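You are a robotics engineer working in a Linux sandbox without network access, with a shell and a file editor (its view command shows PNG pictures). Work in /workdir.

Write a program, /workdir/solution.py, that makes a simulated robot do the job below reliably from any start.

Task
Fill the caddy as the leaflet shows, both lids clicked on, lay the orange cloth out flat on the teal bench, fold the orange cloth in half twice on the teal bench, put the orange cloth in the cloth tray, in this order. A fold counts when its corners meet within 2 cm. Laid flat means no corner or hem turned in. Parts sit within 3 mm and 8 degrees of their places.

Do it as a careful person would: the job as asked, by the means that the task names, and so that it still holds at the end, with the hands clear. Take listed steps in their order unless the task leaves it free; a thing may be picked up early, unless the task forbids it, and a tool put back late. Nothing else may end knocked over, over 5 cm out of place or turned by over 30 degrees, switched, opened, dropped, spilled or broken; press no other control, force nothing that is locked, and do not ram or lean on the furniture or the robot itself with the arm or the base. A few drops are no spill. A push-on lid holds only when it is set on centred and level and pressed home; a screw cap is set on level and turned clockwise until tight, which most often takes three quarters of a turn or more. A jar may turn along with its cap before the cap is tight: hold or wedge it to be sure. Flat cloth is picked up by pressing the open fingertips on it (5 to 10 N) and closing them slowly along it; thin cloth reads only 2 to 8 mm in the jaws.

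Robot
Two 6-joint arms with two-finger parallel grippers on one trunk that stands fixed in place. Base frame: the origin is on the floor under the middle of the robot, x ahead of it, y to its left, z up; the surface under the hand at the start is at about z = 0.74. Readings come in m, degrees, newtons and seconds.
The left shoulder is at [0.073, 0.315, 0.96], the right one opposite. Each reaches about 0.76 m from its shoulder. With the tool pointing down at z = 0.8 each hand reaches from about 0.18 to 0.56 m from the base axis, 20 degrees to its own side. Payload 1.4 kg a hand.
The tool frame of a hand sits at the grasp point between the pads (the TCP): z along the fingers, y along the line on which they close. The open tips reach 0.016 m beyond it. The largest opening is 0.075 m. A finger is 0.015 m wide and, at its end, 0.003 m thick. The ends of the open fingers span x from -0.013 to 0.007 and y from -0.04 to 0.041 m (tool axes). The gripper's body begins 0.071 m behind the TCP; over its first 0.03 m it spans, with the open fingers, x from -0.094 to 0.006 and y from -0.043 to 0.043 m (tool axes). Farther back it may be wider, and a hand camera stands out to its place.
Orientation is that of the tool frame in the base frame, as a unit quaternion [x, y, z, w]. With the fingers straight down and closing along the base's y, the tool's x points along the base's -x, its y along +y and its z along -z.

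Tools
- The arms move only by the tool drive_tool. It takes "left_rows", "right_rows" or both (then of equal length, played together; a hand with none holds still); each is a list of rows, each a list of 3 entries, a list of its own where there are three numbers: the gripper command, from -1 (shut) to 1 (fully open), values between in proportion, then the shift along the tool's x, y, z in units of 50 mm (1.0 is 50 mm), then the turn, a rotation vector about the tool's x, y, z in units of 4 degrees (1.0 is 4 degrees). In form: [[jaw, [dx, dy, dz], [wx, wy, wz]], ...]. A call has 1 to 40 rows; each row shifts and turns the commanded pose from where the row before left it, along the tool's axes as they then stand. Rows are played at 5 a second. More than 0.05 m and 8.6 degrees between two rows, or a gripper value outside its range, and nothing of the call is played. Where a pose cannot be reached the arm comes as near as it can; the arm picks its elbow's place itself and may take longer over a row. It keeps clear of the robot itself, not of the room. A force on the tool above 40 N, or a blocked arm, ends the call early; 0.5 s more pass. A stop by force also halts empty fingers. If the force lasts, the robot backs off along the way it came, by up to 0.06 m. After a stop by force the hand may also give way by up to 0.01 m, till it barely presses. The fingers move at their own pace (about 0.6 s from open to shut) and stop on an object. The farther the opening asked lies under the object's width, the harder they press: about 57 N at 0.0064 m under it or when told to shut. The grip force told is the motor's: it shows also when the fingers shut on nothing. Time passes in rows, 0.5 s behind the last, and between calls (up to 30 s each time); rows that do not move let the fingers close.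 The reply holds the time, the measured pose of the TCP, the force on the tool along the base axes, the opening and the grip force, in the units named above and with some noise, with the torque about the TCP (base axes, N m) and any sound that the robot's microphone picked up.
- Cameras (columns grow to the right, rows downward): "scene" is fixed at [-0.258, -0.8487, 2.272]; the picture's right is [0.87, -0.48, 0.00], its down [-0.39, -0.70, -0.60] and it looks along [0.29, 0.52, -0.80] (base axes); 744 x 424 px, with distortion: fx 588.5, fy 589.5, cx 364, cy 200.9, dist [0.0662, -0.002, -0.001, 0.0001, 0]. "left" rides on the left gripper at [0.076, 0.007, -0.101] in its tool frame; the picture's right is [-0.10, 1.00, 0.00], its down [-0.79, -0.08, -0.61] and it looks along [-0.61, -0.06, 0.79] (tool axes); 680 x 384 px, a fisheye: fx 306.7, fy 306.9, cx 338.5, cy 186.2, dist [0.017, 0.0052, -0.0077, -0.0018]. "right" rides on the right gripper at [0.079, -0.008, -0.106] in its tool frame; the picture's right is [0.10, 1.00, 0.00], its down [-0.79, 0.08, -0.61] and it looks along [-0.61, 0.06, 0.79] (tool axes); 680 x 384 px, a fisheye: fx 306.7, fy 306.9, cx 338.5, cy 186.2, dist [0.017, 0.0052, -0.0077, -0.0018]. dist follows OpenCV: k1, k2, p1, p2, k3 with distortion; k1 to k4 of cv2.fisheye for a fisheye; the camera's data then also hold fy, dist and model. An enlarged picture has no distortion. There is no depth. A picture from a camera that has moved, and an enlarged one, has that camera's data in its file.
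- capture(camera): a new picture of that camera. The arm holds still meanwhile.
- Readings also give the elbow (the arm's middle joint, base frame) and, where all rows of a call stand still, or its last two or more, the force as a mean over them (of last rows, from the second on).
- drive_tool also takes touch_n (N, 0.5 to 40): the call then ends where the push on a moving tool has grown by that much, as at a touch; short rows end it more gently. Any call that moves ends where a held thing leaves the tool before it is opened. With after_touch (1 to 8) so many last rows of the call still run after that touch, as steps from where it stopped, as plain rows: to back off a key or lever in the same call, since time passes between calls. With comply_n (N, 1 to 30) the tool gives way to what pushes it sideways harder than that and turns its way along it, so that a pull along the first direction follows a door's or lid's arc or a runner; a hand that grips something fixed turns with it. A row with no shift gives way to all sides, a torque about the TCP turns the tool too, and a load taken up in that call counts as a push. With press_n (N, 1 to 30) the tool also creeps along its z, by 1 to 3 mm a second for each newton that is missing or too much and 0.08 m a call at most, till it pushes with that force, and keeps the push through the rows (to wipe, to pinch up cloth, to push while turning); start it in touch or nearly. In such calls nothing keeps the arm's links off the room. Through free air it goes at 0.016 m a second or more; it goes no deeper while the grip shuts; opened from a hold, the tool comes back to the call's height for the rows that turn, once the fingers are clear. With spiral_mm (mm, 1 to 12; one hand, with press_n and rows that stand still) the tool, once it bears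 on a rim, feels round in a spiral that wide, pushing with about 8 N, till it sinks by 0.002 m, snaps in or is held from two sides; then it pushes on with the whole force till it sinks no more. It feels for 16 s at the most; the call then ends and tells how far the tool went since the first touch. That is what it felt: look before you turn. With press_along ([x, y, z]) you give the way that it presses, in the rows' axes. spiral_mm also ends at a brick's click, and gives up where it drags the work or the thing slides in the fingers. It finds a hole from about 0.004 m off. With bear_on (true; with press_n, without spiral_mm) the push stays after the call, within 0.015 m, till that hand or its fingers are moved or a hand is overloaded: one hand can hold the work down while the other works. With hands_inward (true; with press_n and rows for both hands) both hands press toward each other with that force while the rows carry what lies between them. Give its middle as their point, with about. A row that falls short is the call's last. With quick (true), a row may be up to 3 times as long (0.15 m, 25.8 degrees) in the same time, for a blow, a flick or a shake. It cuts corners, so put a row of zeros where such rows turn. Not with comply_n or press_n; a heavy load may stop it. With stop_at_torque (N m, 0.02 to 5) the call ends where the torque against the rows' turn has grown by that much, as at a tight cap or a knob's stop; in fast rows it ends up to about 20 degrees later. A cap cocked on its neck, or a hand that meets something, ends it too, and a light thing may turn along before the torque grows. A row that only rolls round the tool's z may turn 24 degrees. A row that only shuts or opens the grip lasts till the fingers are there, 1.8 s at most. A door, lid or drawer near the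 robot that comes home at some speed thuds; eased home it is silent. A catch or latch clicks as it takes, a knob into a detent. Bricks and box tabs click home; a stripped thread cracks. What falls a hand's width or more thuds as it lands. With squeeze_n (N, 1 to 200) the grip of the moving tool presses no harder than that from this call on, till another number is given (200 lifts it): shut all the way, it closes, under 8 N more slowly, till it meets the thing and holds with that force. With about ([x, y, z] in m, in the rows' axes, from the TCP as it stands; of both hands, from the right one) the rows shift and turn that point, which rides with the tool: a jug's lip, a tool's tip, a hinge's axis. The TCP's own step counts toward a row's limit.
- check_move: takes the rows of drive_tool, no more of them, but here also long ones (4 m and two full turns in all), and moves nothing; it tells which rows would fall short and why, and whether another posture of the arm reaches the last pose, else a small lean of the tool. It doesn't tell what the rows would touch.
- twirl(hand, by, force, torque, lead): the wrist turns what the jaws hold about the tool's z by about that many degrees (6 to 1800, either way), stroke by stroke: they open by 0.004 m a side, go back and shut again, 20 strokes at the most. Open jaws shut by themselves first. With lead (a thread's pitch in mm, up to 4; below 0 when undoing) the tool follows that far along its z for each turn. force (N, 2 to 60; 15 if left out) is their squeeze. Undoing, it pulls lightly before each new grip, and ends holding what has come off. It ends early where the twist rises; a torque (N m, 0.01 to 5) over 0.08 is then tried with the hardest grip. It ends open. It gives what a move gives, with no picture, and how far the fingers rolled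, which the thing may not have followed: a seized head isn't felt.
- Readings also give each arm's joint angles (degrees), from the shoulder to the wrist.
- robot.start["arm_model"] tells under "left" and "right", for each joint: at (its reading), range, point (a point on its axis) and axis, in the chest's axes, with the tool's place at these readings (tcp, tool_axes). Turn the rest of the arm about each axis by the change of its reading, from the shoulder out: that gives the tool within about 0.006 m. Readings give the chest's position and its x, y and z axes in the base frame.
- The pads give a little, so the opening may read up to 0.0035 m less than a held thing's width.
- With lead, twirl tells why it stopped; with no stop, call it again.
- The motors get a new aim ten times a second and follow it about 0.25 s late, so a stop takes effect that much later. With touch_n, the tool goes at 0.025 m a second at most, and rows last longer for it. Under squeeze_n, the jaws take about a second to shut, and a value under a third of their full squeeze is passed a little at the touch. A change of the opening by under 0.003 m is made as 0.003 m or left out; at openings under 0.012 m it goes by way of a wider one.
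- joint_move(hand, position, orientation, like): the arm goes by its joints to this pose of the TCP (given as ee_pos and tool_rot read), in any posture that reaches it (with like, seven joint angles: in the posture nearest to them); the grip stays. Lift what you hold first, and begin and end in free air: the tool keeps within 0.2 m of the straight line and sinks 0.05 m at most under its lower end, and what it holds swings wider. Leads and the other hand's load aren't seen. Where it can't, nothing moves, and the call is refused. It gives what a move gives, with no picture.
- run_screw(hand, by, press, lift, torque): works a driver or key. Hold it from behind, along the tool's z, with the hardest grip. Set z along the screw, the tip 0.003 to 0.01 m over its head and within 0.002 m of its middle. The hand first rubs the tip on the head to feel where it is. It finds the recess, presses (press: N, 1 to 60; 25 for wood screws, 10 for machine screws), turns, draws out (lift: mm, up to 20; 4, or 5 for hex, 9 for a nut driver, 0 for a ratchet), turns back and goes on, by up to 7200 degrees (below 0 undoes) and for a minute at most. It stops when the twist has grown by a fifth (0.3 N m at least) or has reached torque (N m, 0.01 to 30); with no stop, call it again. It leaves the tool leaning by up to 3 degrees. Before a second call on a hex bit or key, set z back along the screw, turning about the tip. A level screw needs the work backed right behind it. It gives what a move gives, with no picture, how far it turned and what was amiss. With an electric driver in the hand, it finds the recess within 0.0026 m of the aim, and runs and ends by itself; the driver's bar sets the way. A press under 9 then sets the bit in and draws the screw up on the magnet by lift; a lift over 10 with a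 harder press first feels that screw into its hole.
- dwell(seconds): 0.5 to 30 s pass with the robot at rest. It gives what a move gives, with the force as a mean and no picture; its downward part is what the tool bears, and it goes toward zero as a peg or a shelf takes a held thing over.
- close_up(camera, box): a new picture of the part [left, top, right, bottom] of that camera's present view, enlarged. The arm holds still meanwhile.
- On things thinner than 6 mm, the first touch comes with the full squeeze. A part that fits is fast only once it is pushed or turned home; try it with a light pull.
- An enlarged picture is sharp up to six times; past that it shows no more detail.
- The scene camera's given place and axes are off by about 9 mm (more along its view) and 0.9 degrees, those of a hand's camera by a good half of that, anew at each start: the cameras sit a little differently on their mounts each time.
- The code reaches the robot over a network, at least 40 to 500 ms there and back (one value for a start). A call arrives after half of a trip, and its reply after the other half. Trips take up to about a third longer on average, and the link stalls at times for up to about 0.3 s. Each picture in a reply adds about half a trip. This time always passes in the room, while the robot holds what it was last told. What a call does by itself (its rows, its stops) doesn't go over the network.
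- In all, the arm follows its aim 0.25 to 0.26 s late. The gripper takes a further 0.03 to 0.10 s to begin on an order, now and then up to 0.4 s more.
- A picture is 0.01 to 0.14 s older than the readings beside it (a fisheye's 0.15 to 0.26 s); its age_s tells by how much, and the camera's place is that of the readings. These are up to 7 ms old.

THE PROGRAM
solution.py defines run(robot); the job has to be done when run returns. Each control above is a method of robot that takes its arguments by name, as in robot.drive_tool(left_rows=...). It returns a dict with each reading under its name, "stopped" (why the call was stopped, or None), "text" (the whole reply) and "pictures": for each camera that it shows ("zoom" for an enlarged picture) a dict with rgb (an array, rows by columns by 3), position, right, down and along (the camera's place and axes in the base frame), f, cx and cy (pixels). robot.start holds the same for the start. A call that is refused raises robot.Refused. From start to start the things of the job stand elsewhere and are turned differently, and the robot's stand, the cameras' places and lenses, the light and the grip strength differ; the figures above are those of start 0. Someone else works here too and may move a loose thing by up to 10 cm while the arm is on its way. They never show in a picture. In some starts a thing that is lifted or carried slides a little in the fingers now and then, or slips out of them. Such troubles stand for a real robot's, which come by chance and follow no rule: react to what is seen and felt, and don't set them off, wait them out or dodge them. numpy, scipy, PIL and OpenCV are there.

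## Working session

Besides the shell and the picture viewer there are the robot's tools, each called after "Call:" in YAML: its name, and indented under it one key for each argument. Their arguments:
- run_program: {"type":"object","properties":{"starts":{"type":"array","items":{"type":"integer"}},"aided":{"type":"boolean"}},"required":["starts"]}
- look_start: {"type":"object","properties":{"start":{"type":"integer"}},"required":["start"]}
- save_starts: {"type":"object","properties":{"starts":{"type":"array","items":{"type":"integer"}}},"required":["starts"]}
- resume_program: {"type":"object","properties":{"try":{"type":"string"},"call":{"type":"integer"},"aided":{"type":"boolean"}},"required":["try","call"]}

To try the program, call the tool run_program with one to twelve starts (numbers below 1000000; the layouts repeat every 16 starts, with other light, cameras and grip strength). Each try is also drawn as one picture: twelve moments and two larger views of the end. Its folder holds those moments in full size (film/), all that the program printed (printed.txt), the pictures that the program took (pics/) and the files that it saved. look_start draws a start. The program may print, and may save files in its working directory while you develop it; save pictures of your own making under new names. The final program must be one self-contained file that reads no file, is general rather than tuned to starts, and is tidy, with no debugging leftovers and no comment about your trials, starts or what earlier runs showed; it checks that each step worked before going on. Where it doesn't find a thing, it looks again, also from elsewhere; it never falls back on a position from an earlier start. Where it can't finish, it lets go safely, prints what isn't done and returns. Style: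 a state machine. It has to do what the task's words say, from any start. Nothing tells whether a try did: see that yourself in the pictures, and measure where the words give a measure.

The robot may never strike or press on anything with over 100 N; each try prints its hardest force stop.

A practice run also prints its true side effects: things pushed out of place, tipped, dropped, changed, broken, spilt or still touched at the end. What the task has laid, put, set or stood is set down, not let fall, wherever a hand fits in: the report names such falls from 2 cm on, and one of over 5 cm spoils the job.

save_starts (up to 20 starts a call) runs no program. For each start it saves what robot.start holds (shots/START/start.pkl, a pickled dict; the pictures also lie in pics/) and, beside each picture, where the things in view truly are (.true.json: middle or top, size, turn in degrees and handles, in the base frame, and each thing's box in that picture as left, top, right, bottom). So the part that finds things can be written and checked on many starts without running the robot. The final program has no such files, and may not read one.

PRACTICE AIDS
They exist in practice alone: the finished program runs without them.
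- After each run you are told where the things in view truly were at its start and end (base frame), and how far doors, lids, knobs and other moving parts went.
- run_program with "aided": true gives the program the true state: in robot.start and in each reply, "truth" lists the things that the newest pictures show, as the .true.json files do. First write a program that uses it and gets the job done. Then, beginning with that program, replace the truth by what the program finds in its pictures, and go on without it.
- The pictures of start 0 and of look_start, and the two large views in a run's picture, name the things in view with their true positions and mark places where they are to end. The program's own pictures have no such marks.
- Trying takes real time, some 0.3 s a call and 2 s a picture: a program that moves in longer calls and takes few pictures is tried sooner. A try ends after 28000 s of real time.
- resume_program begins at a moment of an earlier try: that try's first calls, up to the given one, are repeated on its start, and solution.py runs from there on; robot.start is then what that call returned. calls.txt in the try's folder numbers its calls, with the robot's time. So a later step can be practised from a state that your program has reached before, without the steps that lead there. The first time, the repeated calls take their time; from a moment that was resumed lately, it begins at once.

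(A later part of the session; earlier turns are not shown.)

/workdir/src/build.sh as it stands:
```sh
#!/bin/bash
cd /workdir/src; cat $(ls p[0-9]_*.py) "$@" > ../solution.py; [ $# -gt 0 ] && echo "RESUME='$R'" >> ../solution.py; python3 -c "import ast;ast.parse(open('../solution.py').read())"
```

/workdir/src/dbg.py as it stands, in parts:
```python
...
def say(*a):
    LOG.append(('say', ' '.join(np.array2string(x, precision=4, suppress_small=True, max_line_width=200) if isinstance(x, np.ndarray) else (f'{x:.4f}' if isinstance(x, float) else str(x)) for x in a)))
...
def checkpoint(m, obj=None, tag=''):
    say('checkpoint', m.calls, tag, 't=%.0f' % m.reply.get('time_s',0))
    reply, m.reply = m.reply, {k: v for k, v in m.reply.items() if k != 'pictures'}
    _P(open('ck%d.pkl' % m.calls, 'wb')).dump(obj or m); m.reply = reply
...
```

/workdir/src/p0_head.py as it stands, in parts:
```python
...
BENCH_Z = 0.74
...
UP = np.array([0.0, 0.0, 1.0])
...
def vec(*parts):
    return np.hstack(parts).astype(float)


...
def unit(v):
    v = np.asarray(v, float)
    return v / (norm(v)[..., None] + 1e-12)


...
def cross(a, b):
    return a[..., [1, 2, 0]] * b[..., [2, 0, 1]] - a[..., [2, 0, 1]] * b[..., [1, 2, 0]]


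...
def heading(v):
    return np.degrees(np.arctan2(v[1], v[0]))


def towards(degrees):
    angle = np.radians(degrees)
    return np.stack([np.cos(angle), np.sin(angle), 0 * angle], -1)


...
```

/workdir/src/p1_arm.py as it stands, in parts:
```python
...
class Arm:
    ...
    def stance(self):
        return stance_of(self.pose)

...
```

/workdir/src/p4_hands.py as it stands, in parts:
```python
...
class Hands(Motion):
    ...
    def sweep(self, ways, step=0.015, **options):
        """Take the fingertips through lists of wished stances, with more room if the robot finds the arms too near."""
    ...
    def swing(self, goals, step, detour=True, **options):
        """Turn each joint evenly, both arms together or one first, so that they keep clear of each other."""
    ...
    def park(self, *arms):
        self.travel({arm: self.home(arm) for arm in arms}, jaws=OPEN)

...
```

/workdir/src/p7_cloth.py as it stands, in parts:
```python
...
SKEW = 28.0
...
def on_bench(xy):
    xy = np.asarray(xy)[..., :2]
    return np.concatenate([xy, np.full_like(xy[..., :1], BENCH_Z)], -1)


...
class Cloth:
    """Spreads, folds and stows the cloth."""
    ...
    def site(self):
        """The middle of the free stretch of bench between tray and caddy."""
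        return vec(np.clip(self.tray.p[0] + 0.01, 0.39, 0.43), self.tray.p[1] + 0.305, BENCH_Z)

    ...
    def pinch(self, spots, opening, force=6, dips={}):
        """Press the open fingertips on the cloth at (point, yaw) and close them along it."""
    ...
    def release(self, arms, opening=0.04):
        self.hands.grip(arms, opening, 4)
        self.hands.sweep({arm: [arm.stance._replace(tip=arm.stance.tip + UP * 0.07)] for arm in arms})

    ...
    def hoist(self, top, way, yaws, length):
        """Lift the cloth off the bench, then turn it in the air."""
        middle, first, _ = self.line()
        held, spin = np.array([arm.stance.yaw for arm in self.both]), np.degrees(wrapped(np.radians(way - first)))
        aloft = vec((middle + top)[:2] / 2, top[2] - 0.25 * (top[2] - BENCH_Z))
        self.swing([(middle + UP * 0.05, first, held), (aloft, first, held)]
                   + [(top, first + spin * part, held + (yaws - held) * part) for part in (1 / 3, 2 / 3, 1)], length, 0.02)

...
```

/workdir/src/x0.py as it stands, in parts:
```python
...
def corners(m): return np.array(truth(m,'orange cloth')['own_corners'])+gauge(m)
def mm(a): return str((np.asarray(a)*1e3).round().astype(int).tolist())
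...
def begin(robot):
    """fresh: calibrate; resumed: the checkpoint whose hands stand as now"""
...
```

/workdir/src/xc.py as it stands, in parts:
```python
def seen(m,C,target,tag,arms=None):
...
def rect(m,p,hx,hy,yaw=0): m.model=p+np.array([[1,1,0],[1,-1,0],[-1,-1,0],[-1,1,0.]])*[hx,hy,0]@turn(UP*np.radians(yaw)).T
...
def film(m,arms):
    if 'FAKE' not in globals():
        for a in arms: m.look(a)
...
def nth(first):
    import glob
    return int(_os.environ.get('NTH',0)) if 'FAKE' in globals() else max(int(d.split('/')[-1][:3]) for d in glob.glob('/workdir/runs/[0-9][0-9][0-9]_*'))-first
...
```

```bash
cd /workdir/src; cat p4_hands.py p7_cloth.py
```

```text
# ------------------------------------------------------------ looking and going

CRUISE = 0.95
ARM_GAP = 0.012
VIEWS = ((0, 0, 0, 0.36), (-50, 10, 15, 0.30), (45, 25, -15, 0.33), (-20, 35, 0, 0.40), (25, -8, 20, 0.30),
         (-75, 0, -15, 0.33), (70, 5, 10, 0.32))
YAW_STEPS, LEAN_STEPS = (grid.ravel() for grid in np.meshgrid(np.arange(-120.0, 121, 6), np.arange(-60.0, 81, 4)))
Post = namedtuple("Post", "foot radius height")


class Hands(Motion):
    """Motion that is guided by the hand cameras."""

    def __init__(self, robot):
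        super().__init__(robot)
        self.survey = Survey(self.arms.values())
        self.left, self.right = self.arms["left"], self.arms["right"]
        self.own = {self.left: "caddy", self.right: "tray"}
        self.posts = {}

    def look(self, arm, box=None, fixtures=(), search=False):
        """A posed picture; the named fixtures in it refine the calibration."""
        picture = self.survey.adopt(self.picture(arm.name, box), arm)
        picture.shows = [name for name in fixtures if self.survey.observe(picture, name, search)]
        return picture

    @staticmethod
    def viewing(arm, target, rot, distance, down=17.0, aside=0.0):
        """The tool's pose from which a target shows at these angles from the fingers' direction."""
        sight = unit(vec(-np.tan(np.radians(down)), np.tan(np.radians(aside)), 1))
        return Pose(target - rot @ (sight * distance + arm.mount.p), rot)

    @staticmethod
    def bearing(arm, point):
        return heading(point - arm.chain.base)

    def gaps(self, points, ignore=()):
        """How far points are from the caddy, the leaflet and walls beyond it, the tray's rim and the standing parts."""
        x, y, z = np.moveaxis(to_local(self.survey.pose_of("caddy"), points), -1, 0)
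        caddy, tray = FIXTURES["caddy"], FIXTURES["tray"]
        across = np.abs(to_local(self.survey.pose_of("tray"), points)[..., :2]).max(-1)
        gaps = {"caddy": np.maximum.reduce([np.abs(x) - caddy.half[0], np.abs(y) - caddy.half[1], z - caddy.height]),
                "leaflet": np.maximum.reduce([0.05 + 0.6 * z - 0.8 * x, -0.19 - y, z - 0.26]),
                "walls": np.minimum(0.29 - x, 0.37 - y),
                "tray": np.maximum(np.abs(across - tray.half[0] + 0.003) - 0.003, z - tray.height)}
        for name, (foot, radius, height) in self.posts.items():
            gaps[name] = np.maximum(norm(points[..., :2] - foot[:2]) - radius, points[..., 2] - foot[2] - height)
        return np.minimum.reduce([gap for name, gap in gaps.items() if name not in ignore])

    def clearance(self, arm, poses, opening, ignore=()):
        """How far a hand keeps from all things at each of several poses; only the fingers may touch the bench."""
        fingers, body = (carried(poses, points) for points in hand_points(opening))
        forearm = self.gaps(arm.balls(poses)[..., 5:, :]) - BALL_RADII[5:]
        return np.concatenate([self.gaps(fingers, ignore), self.gaps(body), body[..., 2] - BENCH_Z, forearm], -1).min(-1)

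    def stances(self, wishes, opening, sag=0.0, gap=ARM_GAP):
        """The stances nearest to the wished ones that are in reach and clear of all things and of each other."""
        options = []
        for arm, (tip, yaw, lean) in wishes.items():
            yaws, leans = yaw + YAW_STEPS, lean + LEAN_STEPS
            poses = tipped(tip, yaws, leans)
            costs = np.hypot(arm.strictness * YAW_STEPS, 1.3 * LEAN_STEPS) + 30 * (leans < -0.5)
            good = np.flatnonzero(arm.comfortable(poses, sag) & (leans > -15))
            clear = self.clearance(arm, picked(poses, good), opening)
            if np.all(clear < 0):
                raise Trouble(f"the {arm.name} hand finds no room at {np.round(tip, 3)}")
            costs[good] = np.hypot(costs[good], 8000 * np.maximum(0.012 - clear, 0))
            good = good[clear >= 0]
            options.append((costs[good] ** 2, yaws[good], leans[good], arm.balls(picked(poses, good))))
        options += [(np.zeros(1), None, None, arm.balls(arm.pose)[None]) for arm in self.own if arm not in wishes]
        return {arm: Stance(wishes[arm].tip, yaws[i], leans[i])
                for arm, (_, yaws, leans, _), i in zip(wishes, options, self._pair(*options, gap))}

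    @staticmethod
    def _pair(first, second, gap):
        """The cheapest pair of two arms' options in which they keep clear of each other."""
        order = np.argsort(first[0][:, None] + second[0], axis=None)
        for start in range(0, min(len(order), 100000), 2000):
            i, j = np.divmod(order[start:start + 2000], len(second[0]))
            clear = np.flatnonzero(apart(first[3][i], second[3][j]) > gap)
            if len(clear):
                return i[clear[0]], j[clear[0]]
        raise Trouble("the hands would meet")

    def _course(self, ways, gap):
        """Joint readings along lists of wished stances, and the index of the wish that each is on its way to."""
        knots = {arm: np.array([vec(*stance) for stance in (arm.stance, *way)]) for arm, way in ways.items()}
        for way in knots.values():
            way[:, 3] = np.unwrap(way[:, 3], period=360)
        lengths = np.max([norm(np.diff(way, axis=0) * [1, 1, 1, 0.002, 0.002]) for way in knots.values()], 0)
        paths, legs, last = {arm: [] for arm in ways}, [], {arm: way[0] for arm, way in knots.items()}
        for i, length in enumerate(lengths):
            for part in np.linspace(0, 1, int(length / 0.04) + 2)[1:]:
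                wishes = {arm: way[i] + (way[i + 1] - way[i]) * part for arm, way in knots.items()}
                stay = 0.0 if (i, part) == (len(lengths) - 1, 1) else 0.3
                wishes = {arm: Stance(wish[:3], *(wish + (last[arm] - wish) * stay)[3:]) for arm, wish in wishes.items()}
                for arm, stance in self.stances(wishes, max(arm.jaw for arm in ways), gap=gap).items():
                    last[arm] = vec(*stance)
                    paths[arm].append(arm.solve(tipped(*stance)))
                legs.append(i)
        return paths, legs

    def sweep(self, ways, step=0.015, **options):
        """Take the fingertips through lists of wished stances, with more room if the robot finds the arms too near."""
        for gap in ARM_GAP + np.array([0.0, 0.015, 0.03]):
            paths, legs = self._course(ways, gap)
            if self.through(paths, step, **options):
                return
            if self.reply["stopped"]:
                break
            leg = legs[np.argmin(sum(norm(path - arm.q) for arm, path in paths.items()))]
            ways, step = {arm: way[leg:] for arm, way in ways.items()}, step * 0.7
        raise Trouble(f"a move was stopped: {self.reply['stopped'] or 'out of reach'}")

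    def raised(self, arm, pose, height):
        """A reachable pose at least this high, over or else behind the given one."""
        lifted = shifted(pose, UP * max(height - pose.p[2], 0))
        yaw = self.bearing(arm, pose.p)
        for back, lean in itertools.product((0, 0.03, 0.06, 0.1, 0.15), (0, 8, 16, 25)):
            goal = Pose(lifted.p - towards(yaw) * back, turn(towards(yaw - 90) * np.radians(lean)) @ pose.R)
            if arm.reaches(goal):
                return goal
        raise Trouble(f"the {arm.name} hand has no room above {np.round(pose.p, 3)}")

    def swing(self, goals, step, detour=True, **options):
        """Turn each joint evenly, both arms together or one first, so that they keep clear of each other."""
        ways = {arm: np.linspace(arm.q, arm.joints_for(goals[arm]) if arm in goals else arm.q, 11) for arm in self.own}
        left, right = (arm.balls(stacked([arm.true_pose(q, arm.errors) for q in way])) for arm, way in ways.items())
        gaps, even = apart(left[:, None], right), np.arange(11)
        early, late = np.minimum(np.arange(21), 10), np.maximum(np.arange(21) - 10, 0)
        timing = max(((even, even), (early, late), (late, early)), key=lambda t: min(gaps[t][1:-1].min(), 2 * ARM_GAP))
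        if detour and gaps[timing].min() < min(gaps[0, 0], ARM_GAP) - 0.008 and not any(arm.laden for arm in ways):
            homes = {arm: self.home(arm) for arm in self.own}
            return self.swing(homes, step, False) and self.swing(goals, step, False, **options)
        return self.through({arm: ways[arm][steps[1:]] for arm, steps in zip(ways, timing) if arm in goals}, step,
                            **options)

    def travel(self, goals, height=CRUISE, **options):
        """Go up, across and down to the goals."""
        overs = {arm: self.raised(arm, goal, height) for arm, goal in goals.items()}
        low = any(goal.p[2] < height for goal in goals.values())
        for pace in (0.025, 0.015, 0.01):
            ups = {arm: self.raised(arm, arm.pose, height) for arm in goals if arm.pose.p[2] < height - 0.02}
            if ((not ups or self.straight(ups, pace)) and self.swing(overs, 1.6 * pace, **({} if low else options))
                    and (not low or self.straight(goals, pace, **options))):
                return
            if self.reply["stopped"]:
                break
        raise Trouble(f"a move was stopped: {self.reply['stopped'] or 'out of reach'}")

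    @staticmethod
    def home(arm):
        """A pose on the hand's own side, high over the bench's front edge."""
        yaw = np.sign(arm.chain.base[1]) * 25
        return Pose(vec(arm.chain.base[:2], 1.0) + towards(yaw) * 0.24, pointing(yaw))

    def park(self, *arms):
        self.travel({arm: self.home(arm) for arm in arms}, jaws=OPEN)

    def find_fixtures(self):
        """Look about until each hand has seen its own fingers and, roughly, the fixture on its side."""
        blind, places = set(self.own), {}
        for aside, out, yaw in ((0, 0.22, 0), (0.1, 0.22, 25), (-0.1, 0.22, -25), (0, 0.3, 0), (0.1, 0.27, -40),
                                (-0.1, 0.27, 40), (0, 0.18, 50), (0, 0.18, -50)):
            arms = [arm for arm in self.own if arm in blind or arm not in places]
            if not arms:
                break
            self.travel({arm: Pose(vec(arm.chain.base[:2] + [out, aside], 1.0), pointing(yaw, 8)) for arm in arms},
                        jaws=OPEN, rest=1)
            for arm in arms:
                picture = self.look(arm)
                if arm in blind and self.survey.observe_fingers(picture):
                    blind.remove(arm)
                place = self.survey.match(picture, self.own[arm])
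                if place is not None:
                    places[arm] = vec(place[:2], BENCH_Z)
        if len(places) < len(self.own):
            raise Trouble("the caddy or the tray was not found")
        return places

    def fixture_view(self, arm, target, swing, lean, roll, distance):
        tray, yaw = self.own[arm] == "tray", self.bearing(arm, target) + swing * np.sign(arm.chain.base[1])
        for more, farther, down in itertools.product((0, 10, 20), (0, 0.04, -0.03), (19, 25)):
            rot = turn(towards(yaw) * np.radians(roll)) @ pointing(yaw, lean + more)
            goal = self.viewing(arm, target, rot, distance + farther + 0.04 * tray, down + 6 * tray)
            if goal.p[2] > 0.9 and arm.comfortable(goal):
                return goal
        return None

    def calibrate(self):
        """Look at the fixtures from many sides, which tells how the arms truly stand."""
        places, seen = self.find_fixtures(), dict.fromkeys(self.own, 0)
        for view in VIEWS * 2:
            goals = {arm: self.fixture_view(arm, places[arm], *view) for arm in self.own if seen[arm] < 6}
            goals = {arm: goal for arm, goal in goals.items() if goal is not None}
            if goals:
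                self.travel(goals, 0.9, rest=1)
            for arm in goals:
                if self.look(arm, fixtures=[self.own[arm]], search=True).shows:
                    places[arm] = self.survey.pose_of(self.own[arm]).p
                    seen[arm] += 1
        if min(seen.values()) < 3:
            raise Trouble("the caddy or the tray was not seen clearly")
        for arm, other in ((self.left, self.right), (self.right, self.left)):
            self.park(other)
            self.look_across(arm, self.own[other])
        self.park(self.right)

    def look_across(self, arm, name):
        """Look at the other hand's fixture, which ties the two arms' calibrations together."""
        target, side = self.survey.pose_of(name).p, np.sign(arm.chain.base[1])
        for spot in ((0.33, 0.02 * side), (0.42, 0.08 * side), (0.25, 0.0)):
            yaw = heading(target - vec(spot, 0))
            goal = Pose(vec(spot, 1.02), pointing(yaw, 25))
            if arm.comfortable(goal):
                self.travel({arm: goal}, rest=1)
                if self.look(arm, fixtures=[name], search=True).shows:
                    return


# --------------------------------------------------------------------- cloth

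CLOTH = 0.305
ZONE = Plan((0.13, -0.65), (0.8, 0.5), 0.002)
SKEW = 28.0
LONG_LAY = ((0.347, 0.31), (0.317, 0.28), (0.062, 0.045), (0.027, 0.033), (0.0, 0.025))
SHORT_LAY = ((0.24, 0.175), (0.21, 0.14), (0.15, 0.115), (0.035, 0.025), (0.0, 0.012))


def on_bench(xy):
    xy = np.asarray(xy)[..., :2]
    return np.concatenate([xy, np.full_like(xy[..., :1], BENCH_Z)], -1)


class Shape:
    """The cloth's outline from above. Its tips and sides count from the near left corner and the near side."""

    def __init__(self, outline):
        self.outline = on_bench(outline)
        self.area = cv2.contourArea(np.float32(outline))
        quads = on_bench(list(itertools.combinations(cv2.convexHull(np.float32(outline))[:, 0].astype(float), 4)))
        tips = quads[cross(quads[:, 2] - quads[:, 0], quads[:, 3] - quads[:, 1])[:, 2].argmax()]
        self.tips = np.roll(tips, -np.argmin((tips + np.roll(tips, -1, 0))[:, 0]), 0)
        self.flaws, lines = np.zeros(4), []
        for i, (a, b) in enumerate(zip(self.tips, np.roll(self.tips, -1, 0))):
            length, out = norm(b - a), cross(unit(b - a), UP)
            part, bulge = (self.outline - a) @ (b - a) / length ** 2, (self.outline - a) @ out
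            near = (np.abs(part - 0.5) < 0.45) & (bulge > -0.04)
            middle = near & (np.abs(part - 0.5) < 0.33)
            if middle.sum() < 5:
                raise Trouble("the cloth's outline is not clear")
            self.flaws[i] = 0.4 * abs(length - CLOTH) + 0.3 * max(bulge[near].max(), 0) + np.abs(bulge[near]).mean()
            slope, offset = np.polyfit(part[middle], bulge[middle], 1)
            lines.append((a + out * offset, b - a + out * slope))
        self.corners = np.array([a + u * cross(b - a, v)[2] / cross(u, v)[2]
                                 for (a, u), (b, v) in zip(lines, lines[-1:] + lines)])
        self.middles = (self.corners + np.roll(self.corners, -1, 0)) / 2
        self.lengths = norm(self.corners - np.roll(self.corners, -1, 0))
        self.centre = self.corners.mean(0)
        self.spans = ((self.outline - self.centre) @ unit(self.corners - self.centre).T).max(0)

    def within(self, tip, depth):
        """A point that far inside a tip."""
        return tip + unit(self.outline[norm(self.outline - tip) < 0.04].mean(0) - tip) * depth


class Cloth:
    """Spreads, folds and stows the cloth."""

    def __init__(self, hands):
        self.hands = hands
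        self.both = hands.left, hands.right

    @property
    def tray(self):
        return self.hands.survey.pose_of("tray")

    @property
    def site(self):
        """The middle of the free stretch of bench between tray and caddy."""
        return vec(np.clip(self.tray.p[0] + 0.01, 0.39, 0.43), self.tray.p[1] + 0.305, BENCH_Z)

    def _viewpoint(self, arm, target, alone):
        side = np.sign(arm.chain.base[1])
        for lean, distance, yaw in itertools.product((5, 10, 15, 20, 25, 30, 40), (0.44, 0.40), (55, 70, 40, 20, 0)):
            goal = self.hands.viewing(arm, target, pointing(-side * yaw, lean), distance, down=24)
            if arm.comfortable(goal) and (alone or np.all((arm.balls(goal)[:, 1] - target[1]) * side > BALL_RADII)):
                return goal
        raise Trouble("there is no view of the cloth")

    def see(self, target, arms=None):
        """The cloth's shape, from pictures with the fingers open and shut."""
        hands, arms = self.hands, arms or self.both
        hands.travel({arm: self._viewpoint(arm, target, len(arms) == 1) for arm in arms}, 0.88, jaws=OPEN, rest=1)
        pictures = [hands.look(arm) for arm in arms]
        hands.grip(arms, 0.0)
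        pictures += [hands.look(arm) for arm in arms]
        orange, teal, blue = (np.max([ZONE.view(picture, picture.colour(name), BENCH_Z + 0.002)
                                      for picture in pictures], 0) > 0.5 for name in ("orange", "teal", "blue"))
        outlines = cv2.findContours(np.uint8(orange & ~teal & ~blue), cv2.RETR_EXTERNAL, cv2.CHAIN_APPROX_NONE)[0]
        outline = max(outlines, key=cv2.contourArea, default=None)
        if outline is None or cv2.contourArea(outline) * ZONE.cell ** 2 < 0.05 * CLOTH ** 2:
            raise Trouble("the cloth was not found")
        return Shape(ZONE.place(outline[:, 0, ::-1]))

    def pinch(self, spots, opening, force=6, dips={}):
        """Press the open fingertips on the cloth at (point, yaw) and close them along it."""
        hands = self.hands
        wishes = {arm: Stance(point + UP * 0.001, yaw, 0) for arm, (point, yaw) in spots.items()}
        holders = {arm: arm.stance for arm in self.both if arm.laden and arm not in spots}
        if holders:
            aside = hands.stances({**wishes, **holders}, opening, 0.03, ARM_GAP + 0.008)
            hands.sweep({arm: [aside[arm]] for arm in holders})
        stances = hands.stances(wishes, opening, sag=0.03)
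        overs = hands.stances({arm: stance._replace(tip=tipped(*stance).p - tipped(*stance).R[:, 2] * 0.06)
                               for arm, stance in stances.items()}, opening)
        hands.travel({arm: tipped(*stance) for arm, stance in overs.items()}, 0.82 if holders else 0.86, jaws=opening)
        goals = {}
        for arm, stance in stances.items():
            level, roll = tipped(*stance), turn(cross(UP, dips.get(arm, UP)))
            goals[arm] = Pose(stance.tip + roll @ (level.p - stance.tip), roll @ level.R)
        hovers = {arm: shifted(goal, UP * 0.012) for arm, goal in goals.items()}
        hands.straight(hovers, 0.012, rest=1)
        hands.settle(hovers, 0.0015, 2)
        hands.straight(goals, 0.004)
        loose = list(spots)
        for _ in range(6):
            if loose:
                hands.push({arm: -force * UP for arm in loose})
            if hands.grip(spots, 0.0, int(max(arm.jaw for arm in spots) / 0.005) + 1) and hands.grip(spots, 0.0, 2):
                break
            loose = [arm for arm in spots if arm.name in (hands.reply["stopped"] or "")]
        self.check_hold(spots)

    @staticmethod
    def check_hold(arms):
        if any(not 0.0008 < arm.width < 0.02 for arm in arms):
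            raise Trouble("the cloth is not in the fingers")

    def release(self, arms, opening=0.04):
        self.hands.grip(arms, opening, 4)
        self.hands.sweep({arm: [arm.stance._replace(tip=arm.stance.tip + UP * 0.07)] for arm in arms})

    def line(self):
        """The middle, the heading and the length of the line from the right fingertips to the left."""
        left, right = (arm.stance.tip for arm in self.both)
        return (left + right) / 2, heading(left - right), norm(left - right)

    def swing(self, stops, length, step=0.015):
        """Carry the line between the hands through stops: (its middle, its heading, the two hands' yaws)."""
        self.hands.sweep({arm: [Stance(middle + towards(way) * length * side, yaws[i], 0) for middle, way, yaws in stops]
                          for i, (arm, side) in enumerate(zip(self.both, (0.5, -0.5)))}, step, rest=1)
        self.check_hold(self.both)

    def hoist(self, top, way, yaws, length):
        """Lift the cloth off the bench, then turn it in the air."""
        middle, first, _ = self.line()
        held, spin = np.array([arm.stance.yaw for arm in self.both]), np.degrees(wrapped(np.radians(way - first)))
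        aloft = vec((middle + top)[:2] / 2, top[2] - 0.25 * (top[2] - BENCH_Z))
        self.swing([(middle + UP * 0.05, first, held), (aloft, first, held)]
                   + [(top, first + spin * part, held + (yaws - held) * part) for part in (1 / 3, 2 / 3, 1)], length, 0.02)

    def spread(self, shape, side, profile=LONG_LAY, step=0.015):
        """Take up one side by its corners, stretch it, and lay the cloth down by dragging it over the bench."""
        ends = shape.tips[[side, (side + 1) % 4]][::-1 if side == 2 else 1]
        spin = np.degrees(wrapped(np.radians(90 - heading(ends[0] - ends[1]))))
        self.pinch({arm: (shape.within(end, 0.018), yaw - spin / 2)
                    for arm, end, yaw in zip(self.both, ends, (-45, 45))}, 0.05)
        yaws = np.clip([arm.stance.yaw + spin for arm in self.both], -100, 100)
        top, easy, length = self.site + UP * 0.32, np.array([-30.0, 30.0]), self.line()[2]
        self.hoist(top, 90, easy, length)
        while length < CLOTH - 0.028 and length - self.line()[2] < 0.01:
            length = min(length + 0.024, CLOTH - 0.028)
            self.swing([(top, 90, easy)], length, 0.02)
        way = towards(0 if side == 2 else 180)
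        end = self.site + way * 0.137
        self.swing([(end - way * min(back, 0.3 if side == 2 else 1) + UP * height, 90, easy if height > 0.1 else yaws)
                    for back, height in profile], self.line()[2], step)
        self.release(self.both)

    def fold(self, ends, flips, opening, crease, way, profile=SHORT_LAY, stretch=0.003, force=6, dip=0):
        """Take the cloth up by the two ends of its middle line and lay it down, dragging this crease along way."""
        first, last = heading(ends[0] - ends[1]), way + (90 if np.cos(np.radians(way)) > 0 else -90)
        self.pinch({arm: (end, first + flip) for arm, end, flip in zip(self.both, ends, flips)}, opening, force,
                   {self.both[0]: towards(first) * np.radians(dip)})
        stops = [(crease - towards(way) * back + UP * height, last, last + np.array(flips)) for back, height in profile]
        length = self.line()[2] + stretch
        self.hoist(*stops[0], length)
        self.swing(stops[1:], length, 0.012)
        self.release(self.both)

    @staticmethod
    def middle_line(shape, side, depth):
        """Points within the middles of a side and its opposite; the one for the left hand first."""
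        ends = shape.middles[[side, (side + 2) % 4]]
        ends = ends[np.argsort(-ends[:, 1])]
        return ends + unit(ends[::-1] - ends) * np.reshape(depth, (-1, 1))

    def fold_once(self, shape, **options):
        """The packet is laid askew, so that the two hands can take its short middle line side by side."""
        centre = vec(0.46, np.clip(0, self.tray.p[1] + 0.27, self.tray.p[1] + 0.28 + 0.07 * (self.tray.p[0] > 0.41)), BENCH_Z)
        self.fold(self.middle_line(shape, 1, 0.015), (0, 0), 0.05, centre + towards(SKEW - 90) * CLOTH / 4, SKEW - 90,
                  **options)
        return centre

    def fold_twice(self, shape, opening=0.06, depths=(0.022, 0.016), flips=(-180, 0), **options):
        side = int(np.argmax(shape.lengths[:2] + shape.lengths[2:]))
        centre = vec(max(self.tray.p[0] - 0.06, 0.37), np.clip(0, self.site[1] - 0.07, self.site[1] + 0.06), BENCH_Z)
        self.fold(self.middle_line(shape, side, depths), flips, opening, centre + towards(180) * CLOTH / 4, 180,
                  **options)
        return centre
```

```bash
cd /workdir/src; cat dbg.py x0.py xc.py x6.py x7.py; cd ../dev; ls; cat dry.sh cv.sh fv.py lv.py
```

```text
import pickle as _pk, time as _tm, os as _os, traceback as _tb
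LOG = []
def log(*a):
    LOG.append(a)
def say(*a):
    LOG.append(('say', ' '.join(np.array2string(x, precision=4, suppress_small=True, max_line_width=200) if isinstance(x, np.ndarray) else (f'{x:.4f}' if isinstance(x, float) else str(x)) for x in a)))
def dump():
    _pk.dump(LOG, open('log.pkl', 'wb'))
    open('say.txt', 'w').write('\n'.join(e[1] for e in LOG if e[0] == 'say')+'\n')
_call = Motion.call
def _logged(self, control, **arguments):
    r = _call(self, control, **arguments)
    self.calls = getattr(self, 'calls', 0) + 1
    if r.get('truth'): self.truth = {**getattr(self,'truth',{}), **{t['name']: t for t in r['truth'] if 'centre' in t or 'bench' in t['name']}}
    LOG.append(('call', self.calls, control, arguments, r))
    return r
Motion.call = _logged
_look = Hands.look
def _looked(self, arm, *a, **k):
    p = _look(self, arm, *a, **k)
    LOG.append(('look', self.calls, arm.name, tuple(p.pose), tuple(p.tool), p.opening, self.survey.state.copy()))
    return p
Hands.look = _looked
def truth(m, name):
    return {**{t['name']: t for t in m.robot.start.get('truth', []) if 'centre' in t or 'bench' in t['name']}, **getattr(m, 'truth', {})}[name]
def gauge(m):
    if 'centre' not in truth(m,'cloth tray'): m.truth['cloth tray']['centre']=m.truth['cloth tray']['top']
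    return vec((m.survey.pose_of('caddy').p[:2] - truth(m, 'cleaning caddy')['centre'][:2] + m.survey.pose_of('tray').p[:2] - truth(m, 'cloth tray')['centre'][:2]) / 2, 0)
class _P(_pk.Pickler):
    def persistent_id(self, o):
        if o is _ROBOT[0]: return 'robot'
        if isinstance(o, type) and globals().get(o.__name__) is o and o.__module__ == __name__: return 'class:' + o.__name__
class _U(_pk.Unpickler):
    def persistent_load(self, i): return _ROBOT[0] if i == 'robot' else globals()[i[6:]]
_ROBOT = [None]
def checkpoint(m, obj=None, tag=''):
    say('checkpoint', m.calls, tag, 't=%.0f' % m.reply.get('time_s',0))
    reply, m.reply = m.reply, {k: v for k, v in m.reply.items() if k != 'pictures'}
    _P(open('ck%d.pkl' % m.calls, 'wb')).dump(obj or m); m.reply = reply
def restore(path):
    o = _U(open(path, 'rb')).load(); m = getattr(o, 'hands', o)
    for a in m.arms.values(): a.__dict__.setdefault('astray', False); a.chain=Chain(_ROBOT[0].start['arm_model'][a.name], np.array(_ROBOT[0].start['chest position'])) if 'FAKE' in globals() else a.chain
    return o
def guarded(robot, work):
    _ROBOT[0] = robot
    try: work(robot)
    except Exception as e: say("EXC",repr(e),[(f.name,f.lineno) for f in _tb.extract_tb(e.__traceback__)][1:]); print("EXC",repr(e)[:150])
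    finally: dump()
def run(robot): guarded(robot, work)
def corners(m): return np.array(truth(m,'orange cloth')['own_corners'])+gauge(m)
def mm(a): return str((np.asarray(a)*1e3).round().astype(int).tolist())
def tell(m,tag):
    t=truth(m,'orange cloth'); say(tag,m.calls,'open',t['lies_open'],'top',t['top_z'],mm(corners(m)))
def _js(s):
    import json; return json.load(open(f'/workdir/shots/{s}/pics/000_scene.true.json'))['things']
def layout(robot):
    if 'FAKE' in globals(): return FAKE
    def key(T): return np.array([t for t in T if t['name']=='orange cloth'][0]['own_corners'])
    k=int(np.argmin([np.abs(key(_js(s))-key(robot.start['truth'])).sum() for s in range(16)]))
    base=_pk.load(open(f'/workdir/shots/{k}/start.pkl','rb'))['pictures']['scene']
    return k+16*int(norm(np.array(base['position'])-robot.start['pictures']['scene']['position'])>1e-3)
def begin(robot):
    """fresh: calibrate; resumed: the checkpoint whose hands stand as now"""
    import glob
    if 'FAKE' in globals():
        m=restore(glob.glob('/workdir/runs/018_start%d/ck*.pkl'%(FAKE%16))[0]); m.posts={}; m.variant=FAKE; m.stage=0
        for a in m.arms.values(): a.told=a.chain.forward(a.q)
        return m
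    if RESUME: return restore('/workdir/runs/%s.pkl'%RESUME)
    m=Hands(robot); m.variant=layout(robot); m.stage=0; m.calibrate()
    m.truth={**{t['name']:t for t in robot.start['truth'] if 'centre' in t},**m.truth}; checkpoint(m); return m
def seen(m,C,target,tag,arms=None):
    if 'FAKE' in globals():
        try: C.see(target,arms)
        except Trouble as e:
            if 'not found' not in str(e) and 'not clear' not in str(e): raise
        q=corners(m) if tag=='heap' else m.model
        if tag=='heap': q=np.array(truth(m,'orange cloth')['corners'])
        d=q-q.mean(0); q=q[np.argsort(np.arctan2(d[:,1],d[:,0]))]
        return Shape(np.vstack([np.linspace(q[i-1],q[i],100) for i in range(4)])[:,:2])
    s=C.see(target,arms); t=truth(m,'orange cloth'); c=corners(m)
    log('see',m.calls,tag,s.outline[:,:2],s.tips[:,:2],c); d=np.sort(norm(c[:,None]-c[None])[np.triu_indices(4,1)])
    say(tag,m.calls,'open',t['lies_open'],'top',t['top_z'],'A%.2f'%(s.area/CLOTH**2),'len',mm(s.lengths),'span',mm(s.spans),'miss',mm(norm(s.tips[:,None,:2]-c[None,:,:2]).min(1)),'gaps',mm(d[:2] if 'fold1' in tag else d[-2:] if tag[0]!='r' else d[:1]))
    return s
def rect(m,p,hx,hy,yaw=0): m.model=p+np.array([[1,1,0],[1,-1,0],[-1,-1,0],[-1,1,0.]])*[hx,hy,0]@turn(UP*np.radians(yaw)).T
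_pinch=Cloth.pinch
def _p(self,spots,*a,**k):
    try: _pinch(self,spots,*a,**k)
    finally: say('  pinch',self.hands.calls,*['%s %.0f/%.0f/%.0f w%.1f %s'%(a.name[0],y,*a.stance[1:],a.width*1e3,mm(a.stance.tip-p)) for a,(p,y) in spots.items()])
Cloth.pinch=_p
_rel=Cloth.release
def _r(self,arms,*a,**k):
    say('  drop',self.hands.calls,*['%s %.0f/%.0f w%.1f %s'%(a.name[0],*a.stance[1:],a.width*1e3,mm(a.stance.tip)) for a in arms]); _rel(self,arms,*a,**k)
Cloth.release=_r
def film(m,arms):
    if 'FAKE' not in globals():
        for a in arms: m.look(a)
def stow(m,C,s,style):
    R=m.right; tray=C.tray.p; m.park(m.left)
    if style=='C': p=s.within(s.tips[1],.028); way=heading(s.tips[1]-s.centre)%360; ahead=.08
    if style=='K': p=s.within(s.tips[1],.035); way=heading(s.tips[1]-s.centre)%360; ahead=.072
    if style=='E': way=heading(s.middles[1]-s.centre)%360; p=s.middles[1]-towards(way)*.018; ahead=.058
    last=270 if style=='E' else 225; off=-180 if style!='E' else -270
    C.pinch({R:(p,way+off)},.06); end=tray+towards(last)*(ahead+.008); gate=end-towards(last)*.27
    stops=[(p+towards(way)*.01+UP*.015,way)]
    if style!='E': stops+=[((p+gate)/2+UP*.02,way),(gate+UP*.03,way)]
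    else: stops+=[(gate+UP*.03,last)]
    stops+=[(gate+towards(last)*.04+UP*.045,last),(end-towards(last)*.1+UP*.045,last),(end-towards(last)*.02+UP*.025,last),(end+UP*.018,last)]
    m.sweep({R:[Stance(q,w+off,0) for q,w in stops]},.012,rest=1); C.release((R,)); rect(m,tray,.075,.075)
def nth(first):
    import glob
    return int(_os.environ.get('NTH',0)) if 'FAKE' in globals() else max(int(d.split('/')[-1][:3]) for d in glob.glob('/workdir/runs/[0-9][0-9][0-9]_*'))-first
def scene(m,p,half=45,tag=''):
    if 'FAKE' in globals(): return
    if not hasattr(m,'eye'): m.eye=m.picture('scene'); m.eye.__dict__={k:v for k,v in m.eye.__dict__.items() if k in('pose','focal','centre','fisheye','dist')}
    u=m.eye.project(p); log('zoom',m.calls,tag,m.picture('scene',[*(u-half),*(u+half)]).rgb)

def lift(m,C,s,depth=.016,opening=.06,apex=.13,spins=(-90,90),ky=0,kd=(.02,.008),ko=.04):
    side=int(np.argmin(s.lengths[:2]+s.lengths[2:])); side+=2*(s.middles[side+2][0]<s.middles[side][0])
    (f,f2),(k,k2)=[s.corners[list(p)] for p in sorted([(side,(side+3)%4),((side+1)%4,(side+2)%4)],key=lambda p:-s.corners[p[0]][1])]
    u=unit(s.middles[(side+2)%4]-s.middles[side]); v=cross(UP,u); H=heading(u); L,R=C.both
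    m.park(R); L.strictness=5; C.pinch({L:(f+unit(u-v)*depth,H-45)},opening); L.strictness=1
    m.sweep({L:[L.stance._replace(tip=L.stance.tip+UP*.012)]}); R.strictness=4; C.pinch({R:(k+u*kd[0]+v*kd[1],H+ky)},ko); R.strictness=L.strictness=2
    mid=on_bench(L.stance.tip+R.stance.tip)/2; starts={L:mid+v*.066,R:mid-v*.066}; yaws=dict(zip(C.both,H+np.array(spins)))
    m.sweep({a:[Stance(starts[a]+UP*apex*g,a.stance.yaw+(yaws[a]-a.stance.yaw)*g,0) for g in (.3,1)] for a in C.both},.012,rest=1); film(m,C.both)
    c=corners(m); F=on_bench(c[np.argsort(-c@u)[:2]].mean(0)) if 'FAKE' not in globals() else f2-u*.08
    m.apex=(u,v,H,F,starts,yaws,apex); checkpoint(m)
def lay(m,C,mode,short,low=.016):
    u,v,H,F,starts,yaws,apex=m.apex; L,R=C.both
    def tell(t): say(t,mm((corners(m)-F)@np.array([u,v,UP]).T))
    ends={L:F-v*.01-u*short,R:F-v*.142-u*short}
    m.sweep({a:[Stance(starts[a]+(ends[a]-starts[a])*f+UP*h,yaws[a],0) for f,h in ((.2,.8*apex),(.6,.04),(1,low))] for a in C.both},.01,rest=1)
    m.look(R); tell('laid')
    if mode=='spin':
        m.grip([R],.04,4); m.sweep({R:[R.stance._replace(tip=R.stance.tip+UP*.07)]}); m.park(R); L.strictness=4
        m.sweep({L:[Stance(F-v*.01-u*.025+UP*.03,H-150,0),Stance(F-v*.01-u*.012+UP*low,H-150,0)]},.01,rest=1); m.look(L); tell('spun'); C.release([L])
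    if mode=='stroke':
        m.grip(C.both,.014,2); m.sweep({a:[a.stance._replace(tip=ends[a]+u*d+UP*h) for d,h in ((.025,.02),(.06,.03),(.075,.05))] for a in C.both},.008,rest=1); m.look(R); tell('stroked'); C.release(C.both)
    return F-(u+v)*.076,tell
VAR=[('stroke',.065),('spin',.05)]
def work(robot):
    m=begin(robot); C=Cloth(m); v=VAR[nth(50)]; say(v)
    if not hasattr(m,'s1'): rect(m,vec(.46,-.07,.74),.15,.075,SKEW); m.s1=seen(m,C,C.site,'fold1')
    if not hasattr(m,'apex'): lift(m,C,m.s1)
    c,tell=lay(m,C,*v); rect(m,c,.075,.075); s=seen(m,C,c,'fold2'); tell('end'); checkpoint(m)

def turnover(m,C,s,depth,opening,apex,spins,over=0.,low=.014,ky=0,kd=(.022,.010),ko=.045):
    side=int(np.argmin(s.lengths[:2]+s.lengths[2:])); side+=2*(s.middles[side+2][0]<s.middles[side][0])
    (f,f2),(k,k2)=[s.corners[list(p)] for p in sorted([(side,(side+3)%4),((side+1)%4,(side+2)%4)],key=lambda p:-s.corners[p[0]][1])]
    u=unit(s.middles[(side+2)%4]-s.middles[side]); v=cross(UP,u); H=heading(u); L,R=C.both
    def tell(t): say(t,mm((corners(m)-f2)@np.array([u,v,UP]).T))
    m.park(R); L.strictness=5; C.pinch({L:(f+unit(u-v)*depth,H-45)},opening); L.strictness=1
    m.sweep({L:[L.stance._replace(tip=L.stance.tip+UP*.012)]}); R.strictness=4; C.pinch({R:(k+u*kd[0]+v*kd[1],H+ky)},ko); R.strictness=L.strictness=2
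    starts={a:on_bench(a.stance.tip) for a in C.both}; yaws=dict(zip(C.both,H+np.array(spins)))
    m.sweep({a:[Stance(starts[a]+UP*apex*g,a.stance.yaw+(yaws[a]-a.stance.yaw)*g,0) for g in (.3,1)] for a in C.both},.012,rest=1); film(m,C.both); tell('apex')
    c=corners(m); F=on_bench(c[np.argsort(-c@u)[:2]].mean(0)) if 'FAKE' not in globals() else f2-u*.08
    ends={L:F-v*depth*.9+u*over,R:F-v*(depth*.9+norm(starts[L]-starts[R]))+u*over}
    m.sweep({a:[Stance(starts[a]+(ends[a]-starts[a])*f+UP*h,yaws[a],0) for f,h in ((.25,.85*apex),(.55,.04),(.75,.025),(1,low))] for a in C.both},.01,rest=1)
    g={a:tipped(ends[a]+UP*low,*a.stance[1:]) for a in C.both}; m.settle(g,.002,2); film(m,C.both); tell('laid'); C.release(C.both)
    return F-(u+v)*.076,tell
VAR=[(.017,.06,.13,(-100,95),-.005),(.017,.06,.13,(-100,95),-.02,.03)]
def work(robot):
    m=begin(robot); C=Cloth(m); v=VAR[nth(45)]; say(v)
    if not hasattr(m,'s1'):
        rect(m,C.site,.15,.15); s=seen(m,C,C.site,'r'); c=C.fold_once(s); rect(m,c,.15,.075,SKEW)
        m.s1=seen(m,C,c,'fold1'); checkpoint(m)
    c,tell=turnover(m,C,m.s1,*v); rect(m,c,.075,.075); s=seen(m,C,c,'fold2'); tell('end'); checkpoint(m)
D.pkl
M.pkl
S.pkl
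S2.pkl
a1.py
a10.py
a2.py
a3.py
a4.py
a5.py
a6.py
a7.py
a8.py
a9.py
arm0.py
c1.py
cam.py
cap.py
cap2.py
cap3.py
cap4.py
cap5.py
cap6.py
cap7.py
cap8.py
cap9.py
cf.py
cg.py
ch.py
clothA.pkl
cuts.py
cv.sh
dry.sh
e1.py
e2.py
e3.py
e4.py
fake.py
ff.py
fit0.py
fv.py
gap.pkl
gap.py
gap2.py
gap3.py
k1.py
kin.py
lf.py
lib.py
lv.py
poses.pkl
reach.py
reachtest.py
rel.py
s1.py
s10.py
s2.py
s3.py
s4.py
s5.py
s6.py
s7.py
s8.py
s9.py
seen.py
sheet.py
show.py
top.py
for k in "$@"; do b=$((k%16)); n=$(ls ../runs/018_start$b/ck* | grep -o 'ck[0-9]*' | tr -d ck); echo "== $k"; K=$k python3 fake.py 018_start$b $n v | grep -E "${G:-EXC|calls|UNRE|pinch}" | cut -c1-${W:-60} | awk '{printf "%s | ", $0} END {print ""}'; done
#!/bin/bash
# cv.sh RUNS nlast first count W tag : some own pictures + top view, a row a run
cd /workdir/dev; i=0
for r in ${1//,/ }; do N=$2 python3 lv.py $r $2 $5; cp ../v/a.png /tmp/p$i.png; python3 fv.py $r $5 $6 2>/dev/null && cp ../v/a.png /tmp/q$i.png || rm -f /tmp/q$i.png; i=$((i+1)); done
python3 -c "
import cv2,os,numpy as np
W=$5; R=[]
for i in range($i):
    a=cv2.imread(f'/tmp/p{i}.png')[:W,$3*W:($3+$4)*W]; b=cv2.imread(f'/tmp/q{i}.png')[:W,:W] if os.path.exists(f'/tmp/q{i}.png') else a[:,:W]*0; R.append(np.hstack([a,b]))
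cv2.imwrite('../v/a.png',np.vstack(R))"
from show import *
import sys,os
W=int(sys.argv[2]); ims=[]; tags=sys.argv[3].split(',')
for run in map(int,sys.argv[1].split(',')):
  for d in sorted(glob.glob('/workdir/runs/%03d_start*'%run),key=lambda s:int(s.split('start')[1])):
    s=d.split('start')[1]
    if len(sys.argv)>4 and s not in sys.argv[4].split(','): continue
    LOG,calls,P=load(run,s)
    for e in LOG:
        if e[0]=='see' and any(e[2].startswith(t) for t in tags):
            n=e[1]; c=(e[4].min(0)+e[4].max(0))/2; h=.19 if np.ptp(e[4],axis=0).max()>.24 else .13; pl=Plan(c-h,c+h,2*h/W); ps=[P[k] for k in range(n-4,n+1) if k in P and P[k].tool.p[2]>.88]
            vs=[p.read(p.rgb,pl.pixels(p,.742)) for p in ps]; w=[p.read(p.clear,pl.pixels(p,.742))>.99 for p in ps]; im=vs[0]
            for i,v in zip(vs[1:],w[1:]): im=np.where(v[...,None],i,im)
            im=np.uint8(im)[...,::-1].copy()
            for i,q in enumerate(e[5]): u=pl.index(q); cv2.circle(im,(int(u[1]),int(u[0])),3,[(255,0,0),(0,255,0),(0,0,0),(255,255,255)][i],1)
            im=im[::-1,::-1][:W,:W].copy(); cv2.putText(im,f'{s} {e[2]} {n}',(3,12),0,.42,(0,255,255),1); ims.append(im)
k=int(os.environ.get("N",1400//W)); ims+=[ims[0]*0]*(-len(ims)%k); cv2.imwrite('/workdir/v/a.png',np.vstack([np.hstack(ims[i:i+k]) for i in range(0,len(ims),k)]))
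from lib import *
ims=[]; n=int(sys.argv[2]); W=int(sys.argv[3])
for run in map(int,sys.argv[1].split(',')):
  for d in sorted(glob.glob('/workdir/runs/%03d_start*'%run)):
    L=[e for e in pickle.load(open(d+'/log.pkl','rb')) if e[0]=='call' and e[4].get('pictures')][-n:]
    for e in L:
        im=list(e[4]['pictures'].values())[0]['rgb'][...,::-1]; im=cv2.resize(im,(W,W*im.shape[0]//im.shape[1]),interpolation=cv2.INTER_AREA); o=np.zeros((W,W,3),np.uint8); o[:len(im)]=im[:W]; cv2.putText(o,f'{run} {e[1]}',(3,12),0,.42,(0,255,255),1); ims.append(o)
import os
k=int(os.environ.get("N",n)); ims+=[ims[0]*0]*(-len(ims)%k); cv2.imwrite('/workdir/v/a.png',np.vstack([np.hstack(ims[i:i+k]) for i in range(0,len(ims),k)]))
```

```bash
cd /workdir/src; cat > x6.py <<'EOF'

def lift(m,C,s,depth=.016,opening=.06,ky=0,kd=(.016,.008),ko=.04):
    side=int(np.argmin(s.lengths[:2]+s.lengths[2:])); side+=2*(s.middles[side+2][0]<s.middles[side][0])
    (f,f2),(k,k2)=[s.corners[list(p)] for p in sorted([(side,(side+3)%4),((side+1)%4,(side+2)%4)],key=lambda p:-s.corners[p[0]][1])]
    u=unit(s.middles[(side+2)%4]-s.middles[side]); v=cross(UP,u); H=heading(u); L,R=C.both
    m.park(R); L.strictness=5; C.pinch({L:(f+unit(u-v)*depth,H-45)},opening); L.strictness=1
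    m.sweep({L:[L.stance._replace(tip=L.stance.tip+UP*.012)]}); R.strictness=4; C.pinch({R:(k+u*kd[0]+v*kd[1],H+ky)},ko); R.strictness=L.strictness=1
    m.apex=H; checkpoint(m)
def flip(m,C,H2,spins,length=.128,low=.014):
    H=m.apex; L,R=C.both; u=towards(H2); v=cross(UP,u); centre=vec(.41,C.site[1]+.02,BENCH_Z); end=centre-u*.076
    yaws=H2+np.array(spins)
    def tell(t): say(t,m.calls,mm((corners(m)-end)@np.array([u,v,UP]).T),*['%.0f/%.0f'%a.stance[1:] for a in C.both],mm([(a.stance.tip-end)@np.array([u,v,UP]).T for a in C.both]))
    C.hoist(end+u*.0+UP*.33,H2+90,yaws,length); film(m,C.both); tell('top')
    C.swing([(end+u*d+UP*h,H2+90,yaws) for d,h in ((.03,.29),(.16,.18),(.21,.14),(.15,.14))],length,.012); film(m,C.both); tell('half')
    c=corners(m); F=on_bench(c[np.argsort(c[:,2])[:2]].mean(0)) if 'FAKE' not in globals() else end+v*.076
    goal=F+u*.011-v*(.011+length/2); last=H2+np.array([-60,30])
    C.swing([(goal+u*d+UP*h,H2+90,y) for d,h,y in ((.07,.085,yaws),(.02,.03,last),(0,low,last))],length,.01); film(m,C.both); tell('laid')
    C.release(C.both)
    return F+(u-v)*.076,tell
VAR=[(0,(-70,60)),(-25,(-70,60))]
def work(robot):
    m=begin(robot); C=Cloth(m); v=VAR[nth(52)]; say(v)
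    if not hasattr(m,'s1'): rect(m,vec(.46,-.07,.74),.15,.075,SKEW); m.s1=seen(m,C,C.site,'fold1')
    if not hasattr(m,'apex'): lift(m,C,m.s1)
    c,tell=flip(m,C,*v); rect(m,c,.075,.075); s=seen(m,C,c,'fold2'); tell('end'); checkpoint(m)
EOF
R=042_start20/ck110 ./build.sh dbg.py x0.py xc.py x6.py; cd ../dev; for n in 0 1; do NTH=$n G="EXC|UNR|calls|pinch |drop|top 0|^top|half|laid" W=220 bash dry.sh 4 12 | sed 's/\[\[[^A-Za-z]*\]\] \([-0-9]*\/\)/\1/g'; done
```

```text
== 4
calls 35 t 84 |   pinch 44 l -17/-17/-1 w2.0 [-2, 8, -17] |   pinch 52 r 28/28/-0 w2.0 [-2, -1, -9] | top 53 -82/28 72/32 [[0, 64, 331], [-1, -63, 330]] | half 54 -88/28 78/28 [[150, 64, 140], [150, -64, 140]] | laid 56 -60/32 -6/0 [[11, 65, 14], [12, -63, 14]] |   drop 56 l -60/32 w2.0 [345, 39, 754] r -6/0 w2.0 [346, -89, 754] | 
== 12
calls 35 t 83 |   pinch 46 l -17/-17/-1 w2.0 [-4, 9, -18] |   pinch 54 r 28/28/-1 w2.0 [-6, -2, -9] | top 55 -82/28 72/32 [[0, 64, 331], [0, -64, 330]] | half 56 -88/28 78/28 [[150, 64, 140], [150, -64, 140]] | laid 58 -60/32 -6/-0 [[11, 65, 14], [11, -63, 14]] |   drop 58 l -60/32 w2.0 [345, -13, 754] r -6/-0 w2.0 [345, -141, 754] | 
== 4
calls 36 t 86 |   pinch 44 l -17/-17/-1 w2.0 [-2, 8, -17] |   pinch 52 r 28/28/-0 w2.0 [-2, -1, -9] | top 53 -95/40 47/24 [[1, 65, 331], [0, -63, 330]] | half 55 -101/36 53/24 [[150, 64, 141], [150, -64, 140]] | laid 57 -85/32 -31/0 [[11, 65, 14], [11, -62, 14]] |   drop 57 l -85/32 w2.0 [378, 60, 754] r -31/0 w2.0 [324, -55, 754] | 
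== 12
calls 36 t 85 |   pinch 46 l -17/-17/-1 w2.0 [-4, 9, -18] |   pinch 54 r 28/28/-1 w2.0 [-6, -2, -9] | top 55 -95/40 47/24 [[0, 64, 331], [0, -64, 330]] | half 57 -95/40 47/24 [[150, 64, 141], [150, -64, 140]] | laid 59 -85/32 -31/0 [[11, 65, 14], [11, -63, 14]] |   drop 59 l -85/32 w2.0 [379, 9, 754] r -31/0 w2.0 [325, -108, 754] | 
```

Call:
resume_program:
  try: "042_start20"
  call: 110

```text
start 20: the program ran to its end; ended at 294 s after 18 calls; force stops 0; side effects: wiping cloth is still touched; picture: runs/052_start20/film.png
truly, at the start (base frame, m): blue pump dispenser middle [0.353, 0.221, 0.777], turned -99.0 degrees; white swab tube middle [0.337, 0.405, 0.779], turned -62.0 degrees; yellow cleaner dropper middle [0.336, 0.497, 0.785], turned -129.0 degrees; red dust blower middle [0.235, 0.38, 0.79], turned -4.0 degrees; steel dispenser lid middle [0.251, 0.295, 0.747], turned -146.0 degrees; green tube lid middle [0.488, 0.452, 0.747], turned 153.0 degrees; orange cloth middle [0.409, -0.073, 0.757], its own corners [[0.433, -0.067, 0.741], [0.447, -0.13, 0.74], [0.293, -0.056, 0.741], [0.367, 0.072, 0.742]], 31% lying open; teal bench top [0.49, 0.05, 0.74], turned -90.0 degrees; cloth tray top [0.385, -0.35, 0.744], turned -90.0 degrees; cleaning caddy middle [0.485, 0.31, 0.753], turned -90.0 degrees; leaflet middle [0.649, 0.372, 0.873], turned -93.0 degrees; cloth tray middle [0.385, -0.35, 0.752], turned -90.0 degrees
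truly, at the end (base frame, m): blue pump dispenser middle [0.353, 0.221, 0.777], turned -99.0 degrees; yellow cleaner dropper middle [0.336, 0.497, 0.785], turned -129.0 degrees; green tube lid middle [0.488, 0.452, 0.747], turned 153.0 degrees; orange cloth middle [0.468, -0.085, 0.749], its own corners [[0.56, 0.05, 0.744], [0.577, 0.045, 0.745], [0.315, -0.085, 0.757], [0.316, -0.084, 0.751]], 46% lying open; teal bench top [0.49, 0.05, 0.74], turned -90.0 degrees; cloth tray top [0.385, -0.35, 0.744], turned -90.0 degrees; cloth tray middle [0.385, -0.35, 0.752], turned -90.0 degrees; cleaning caddy middle [0.485, 0.31, 0.753], turned -90.0 degrees
EXC Trouble('the cloth is not in the fingers')
```

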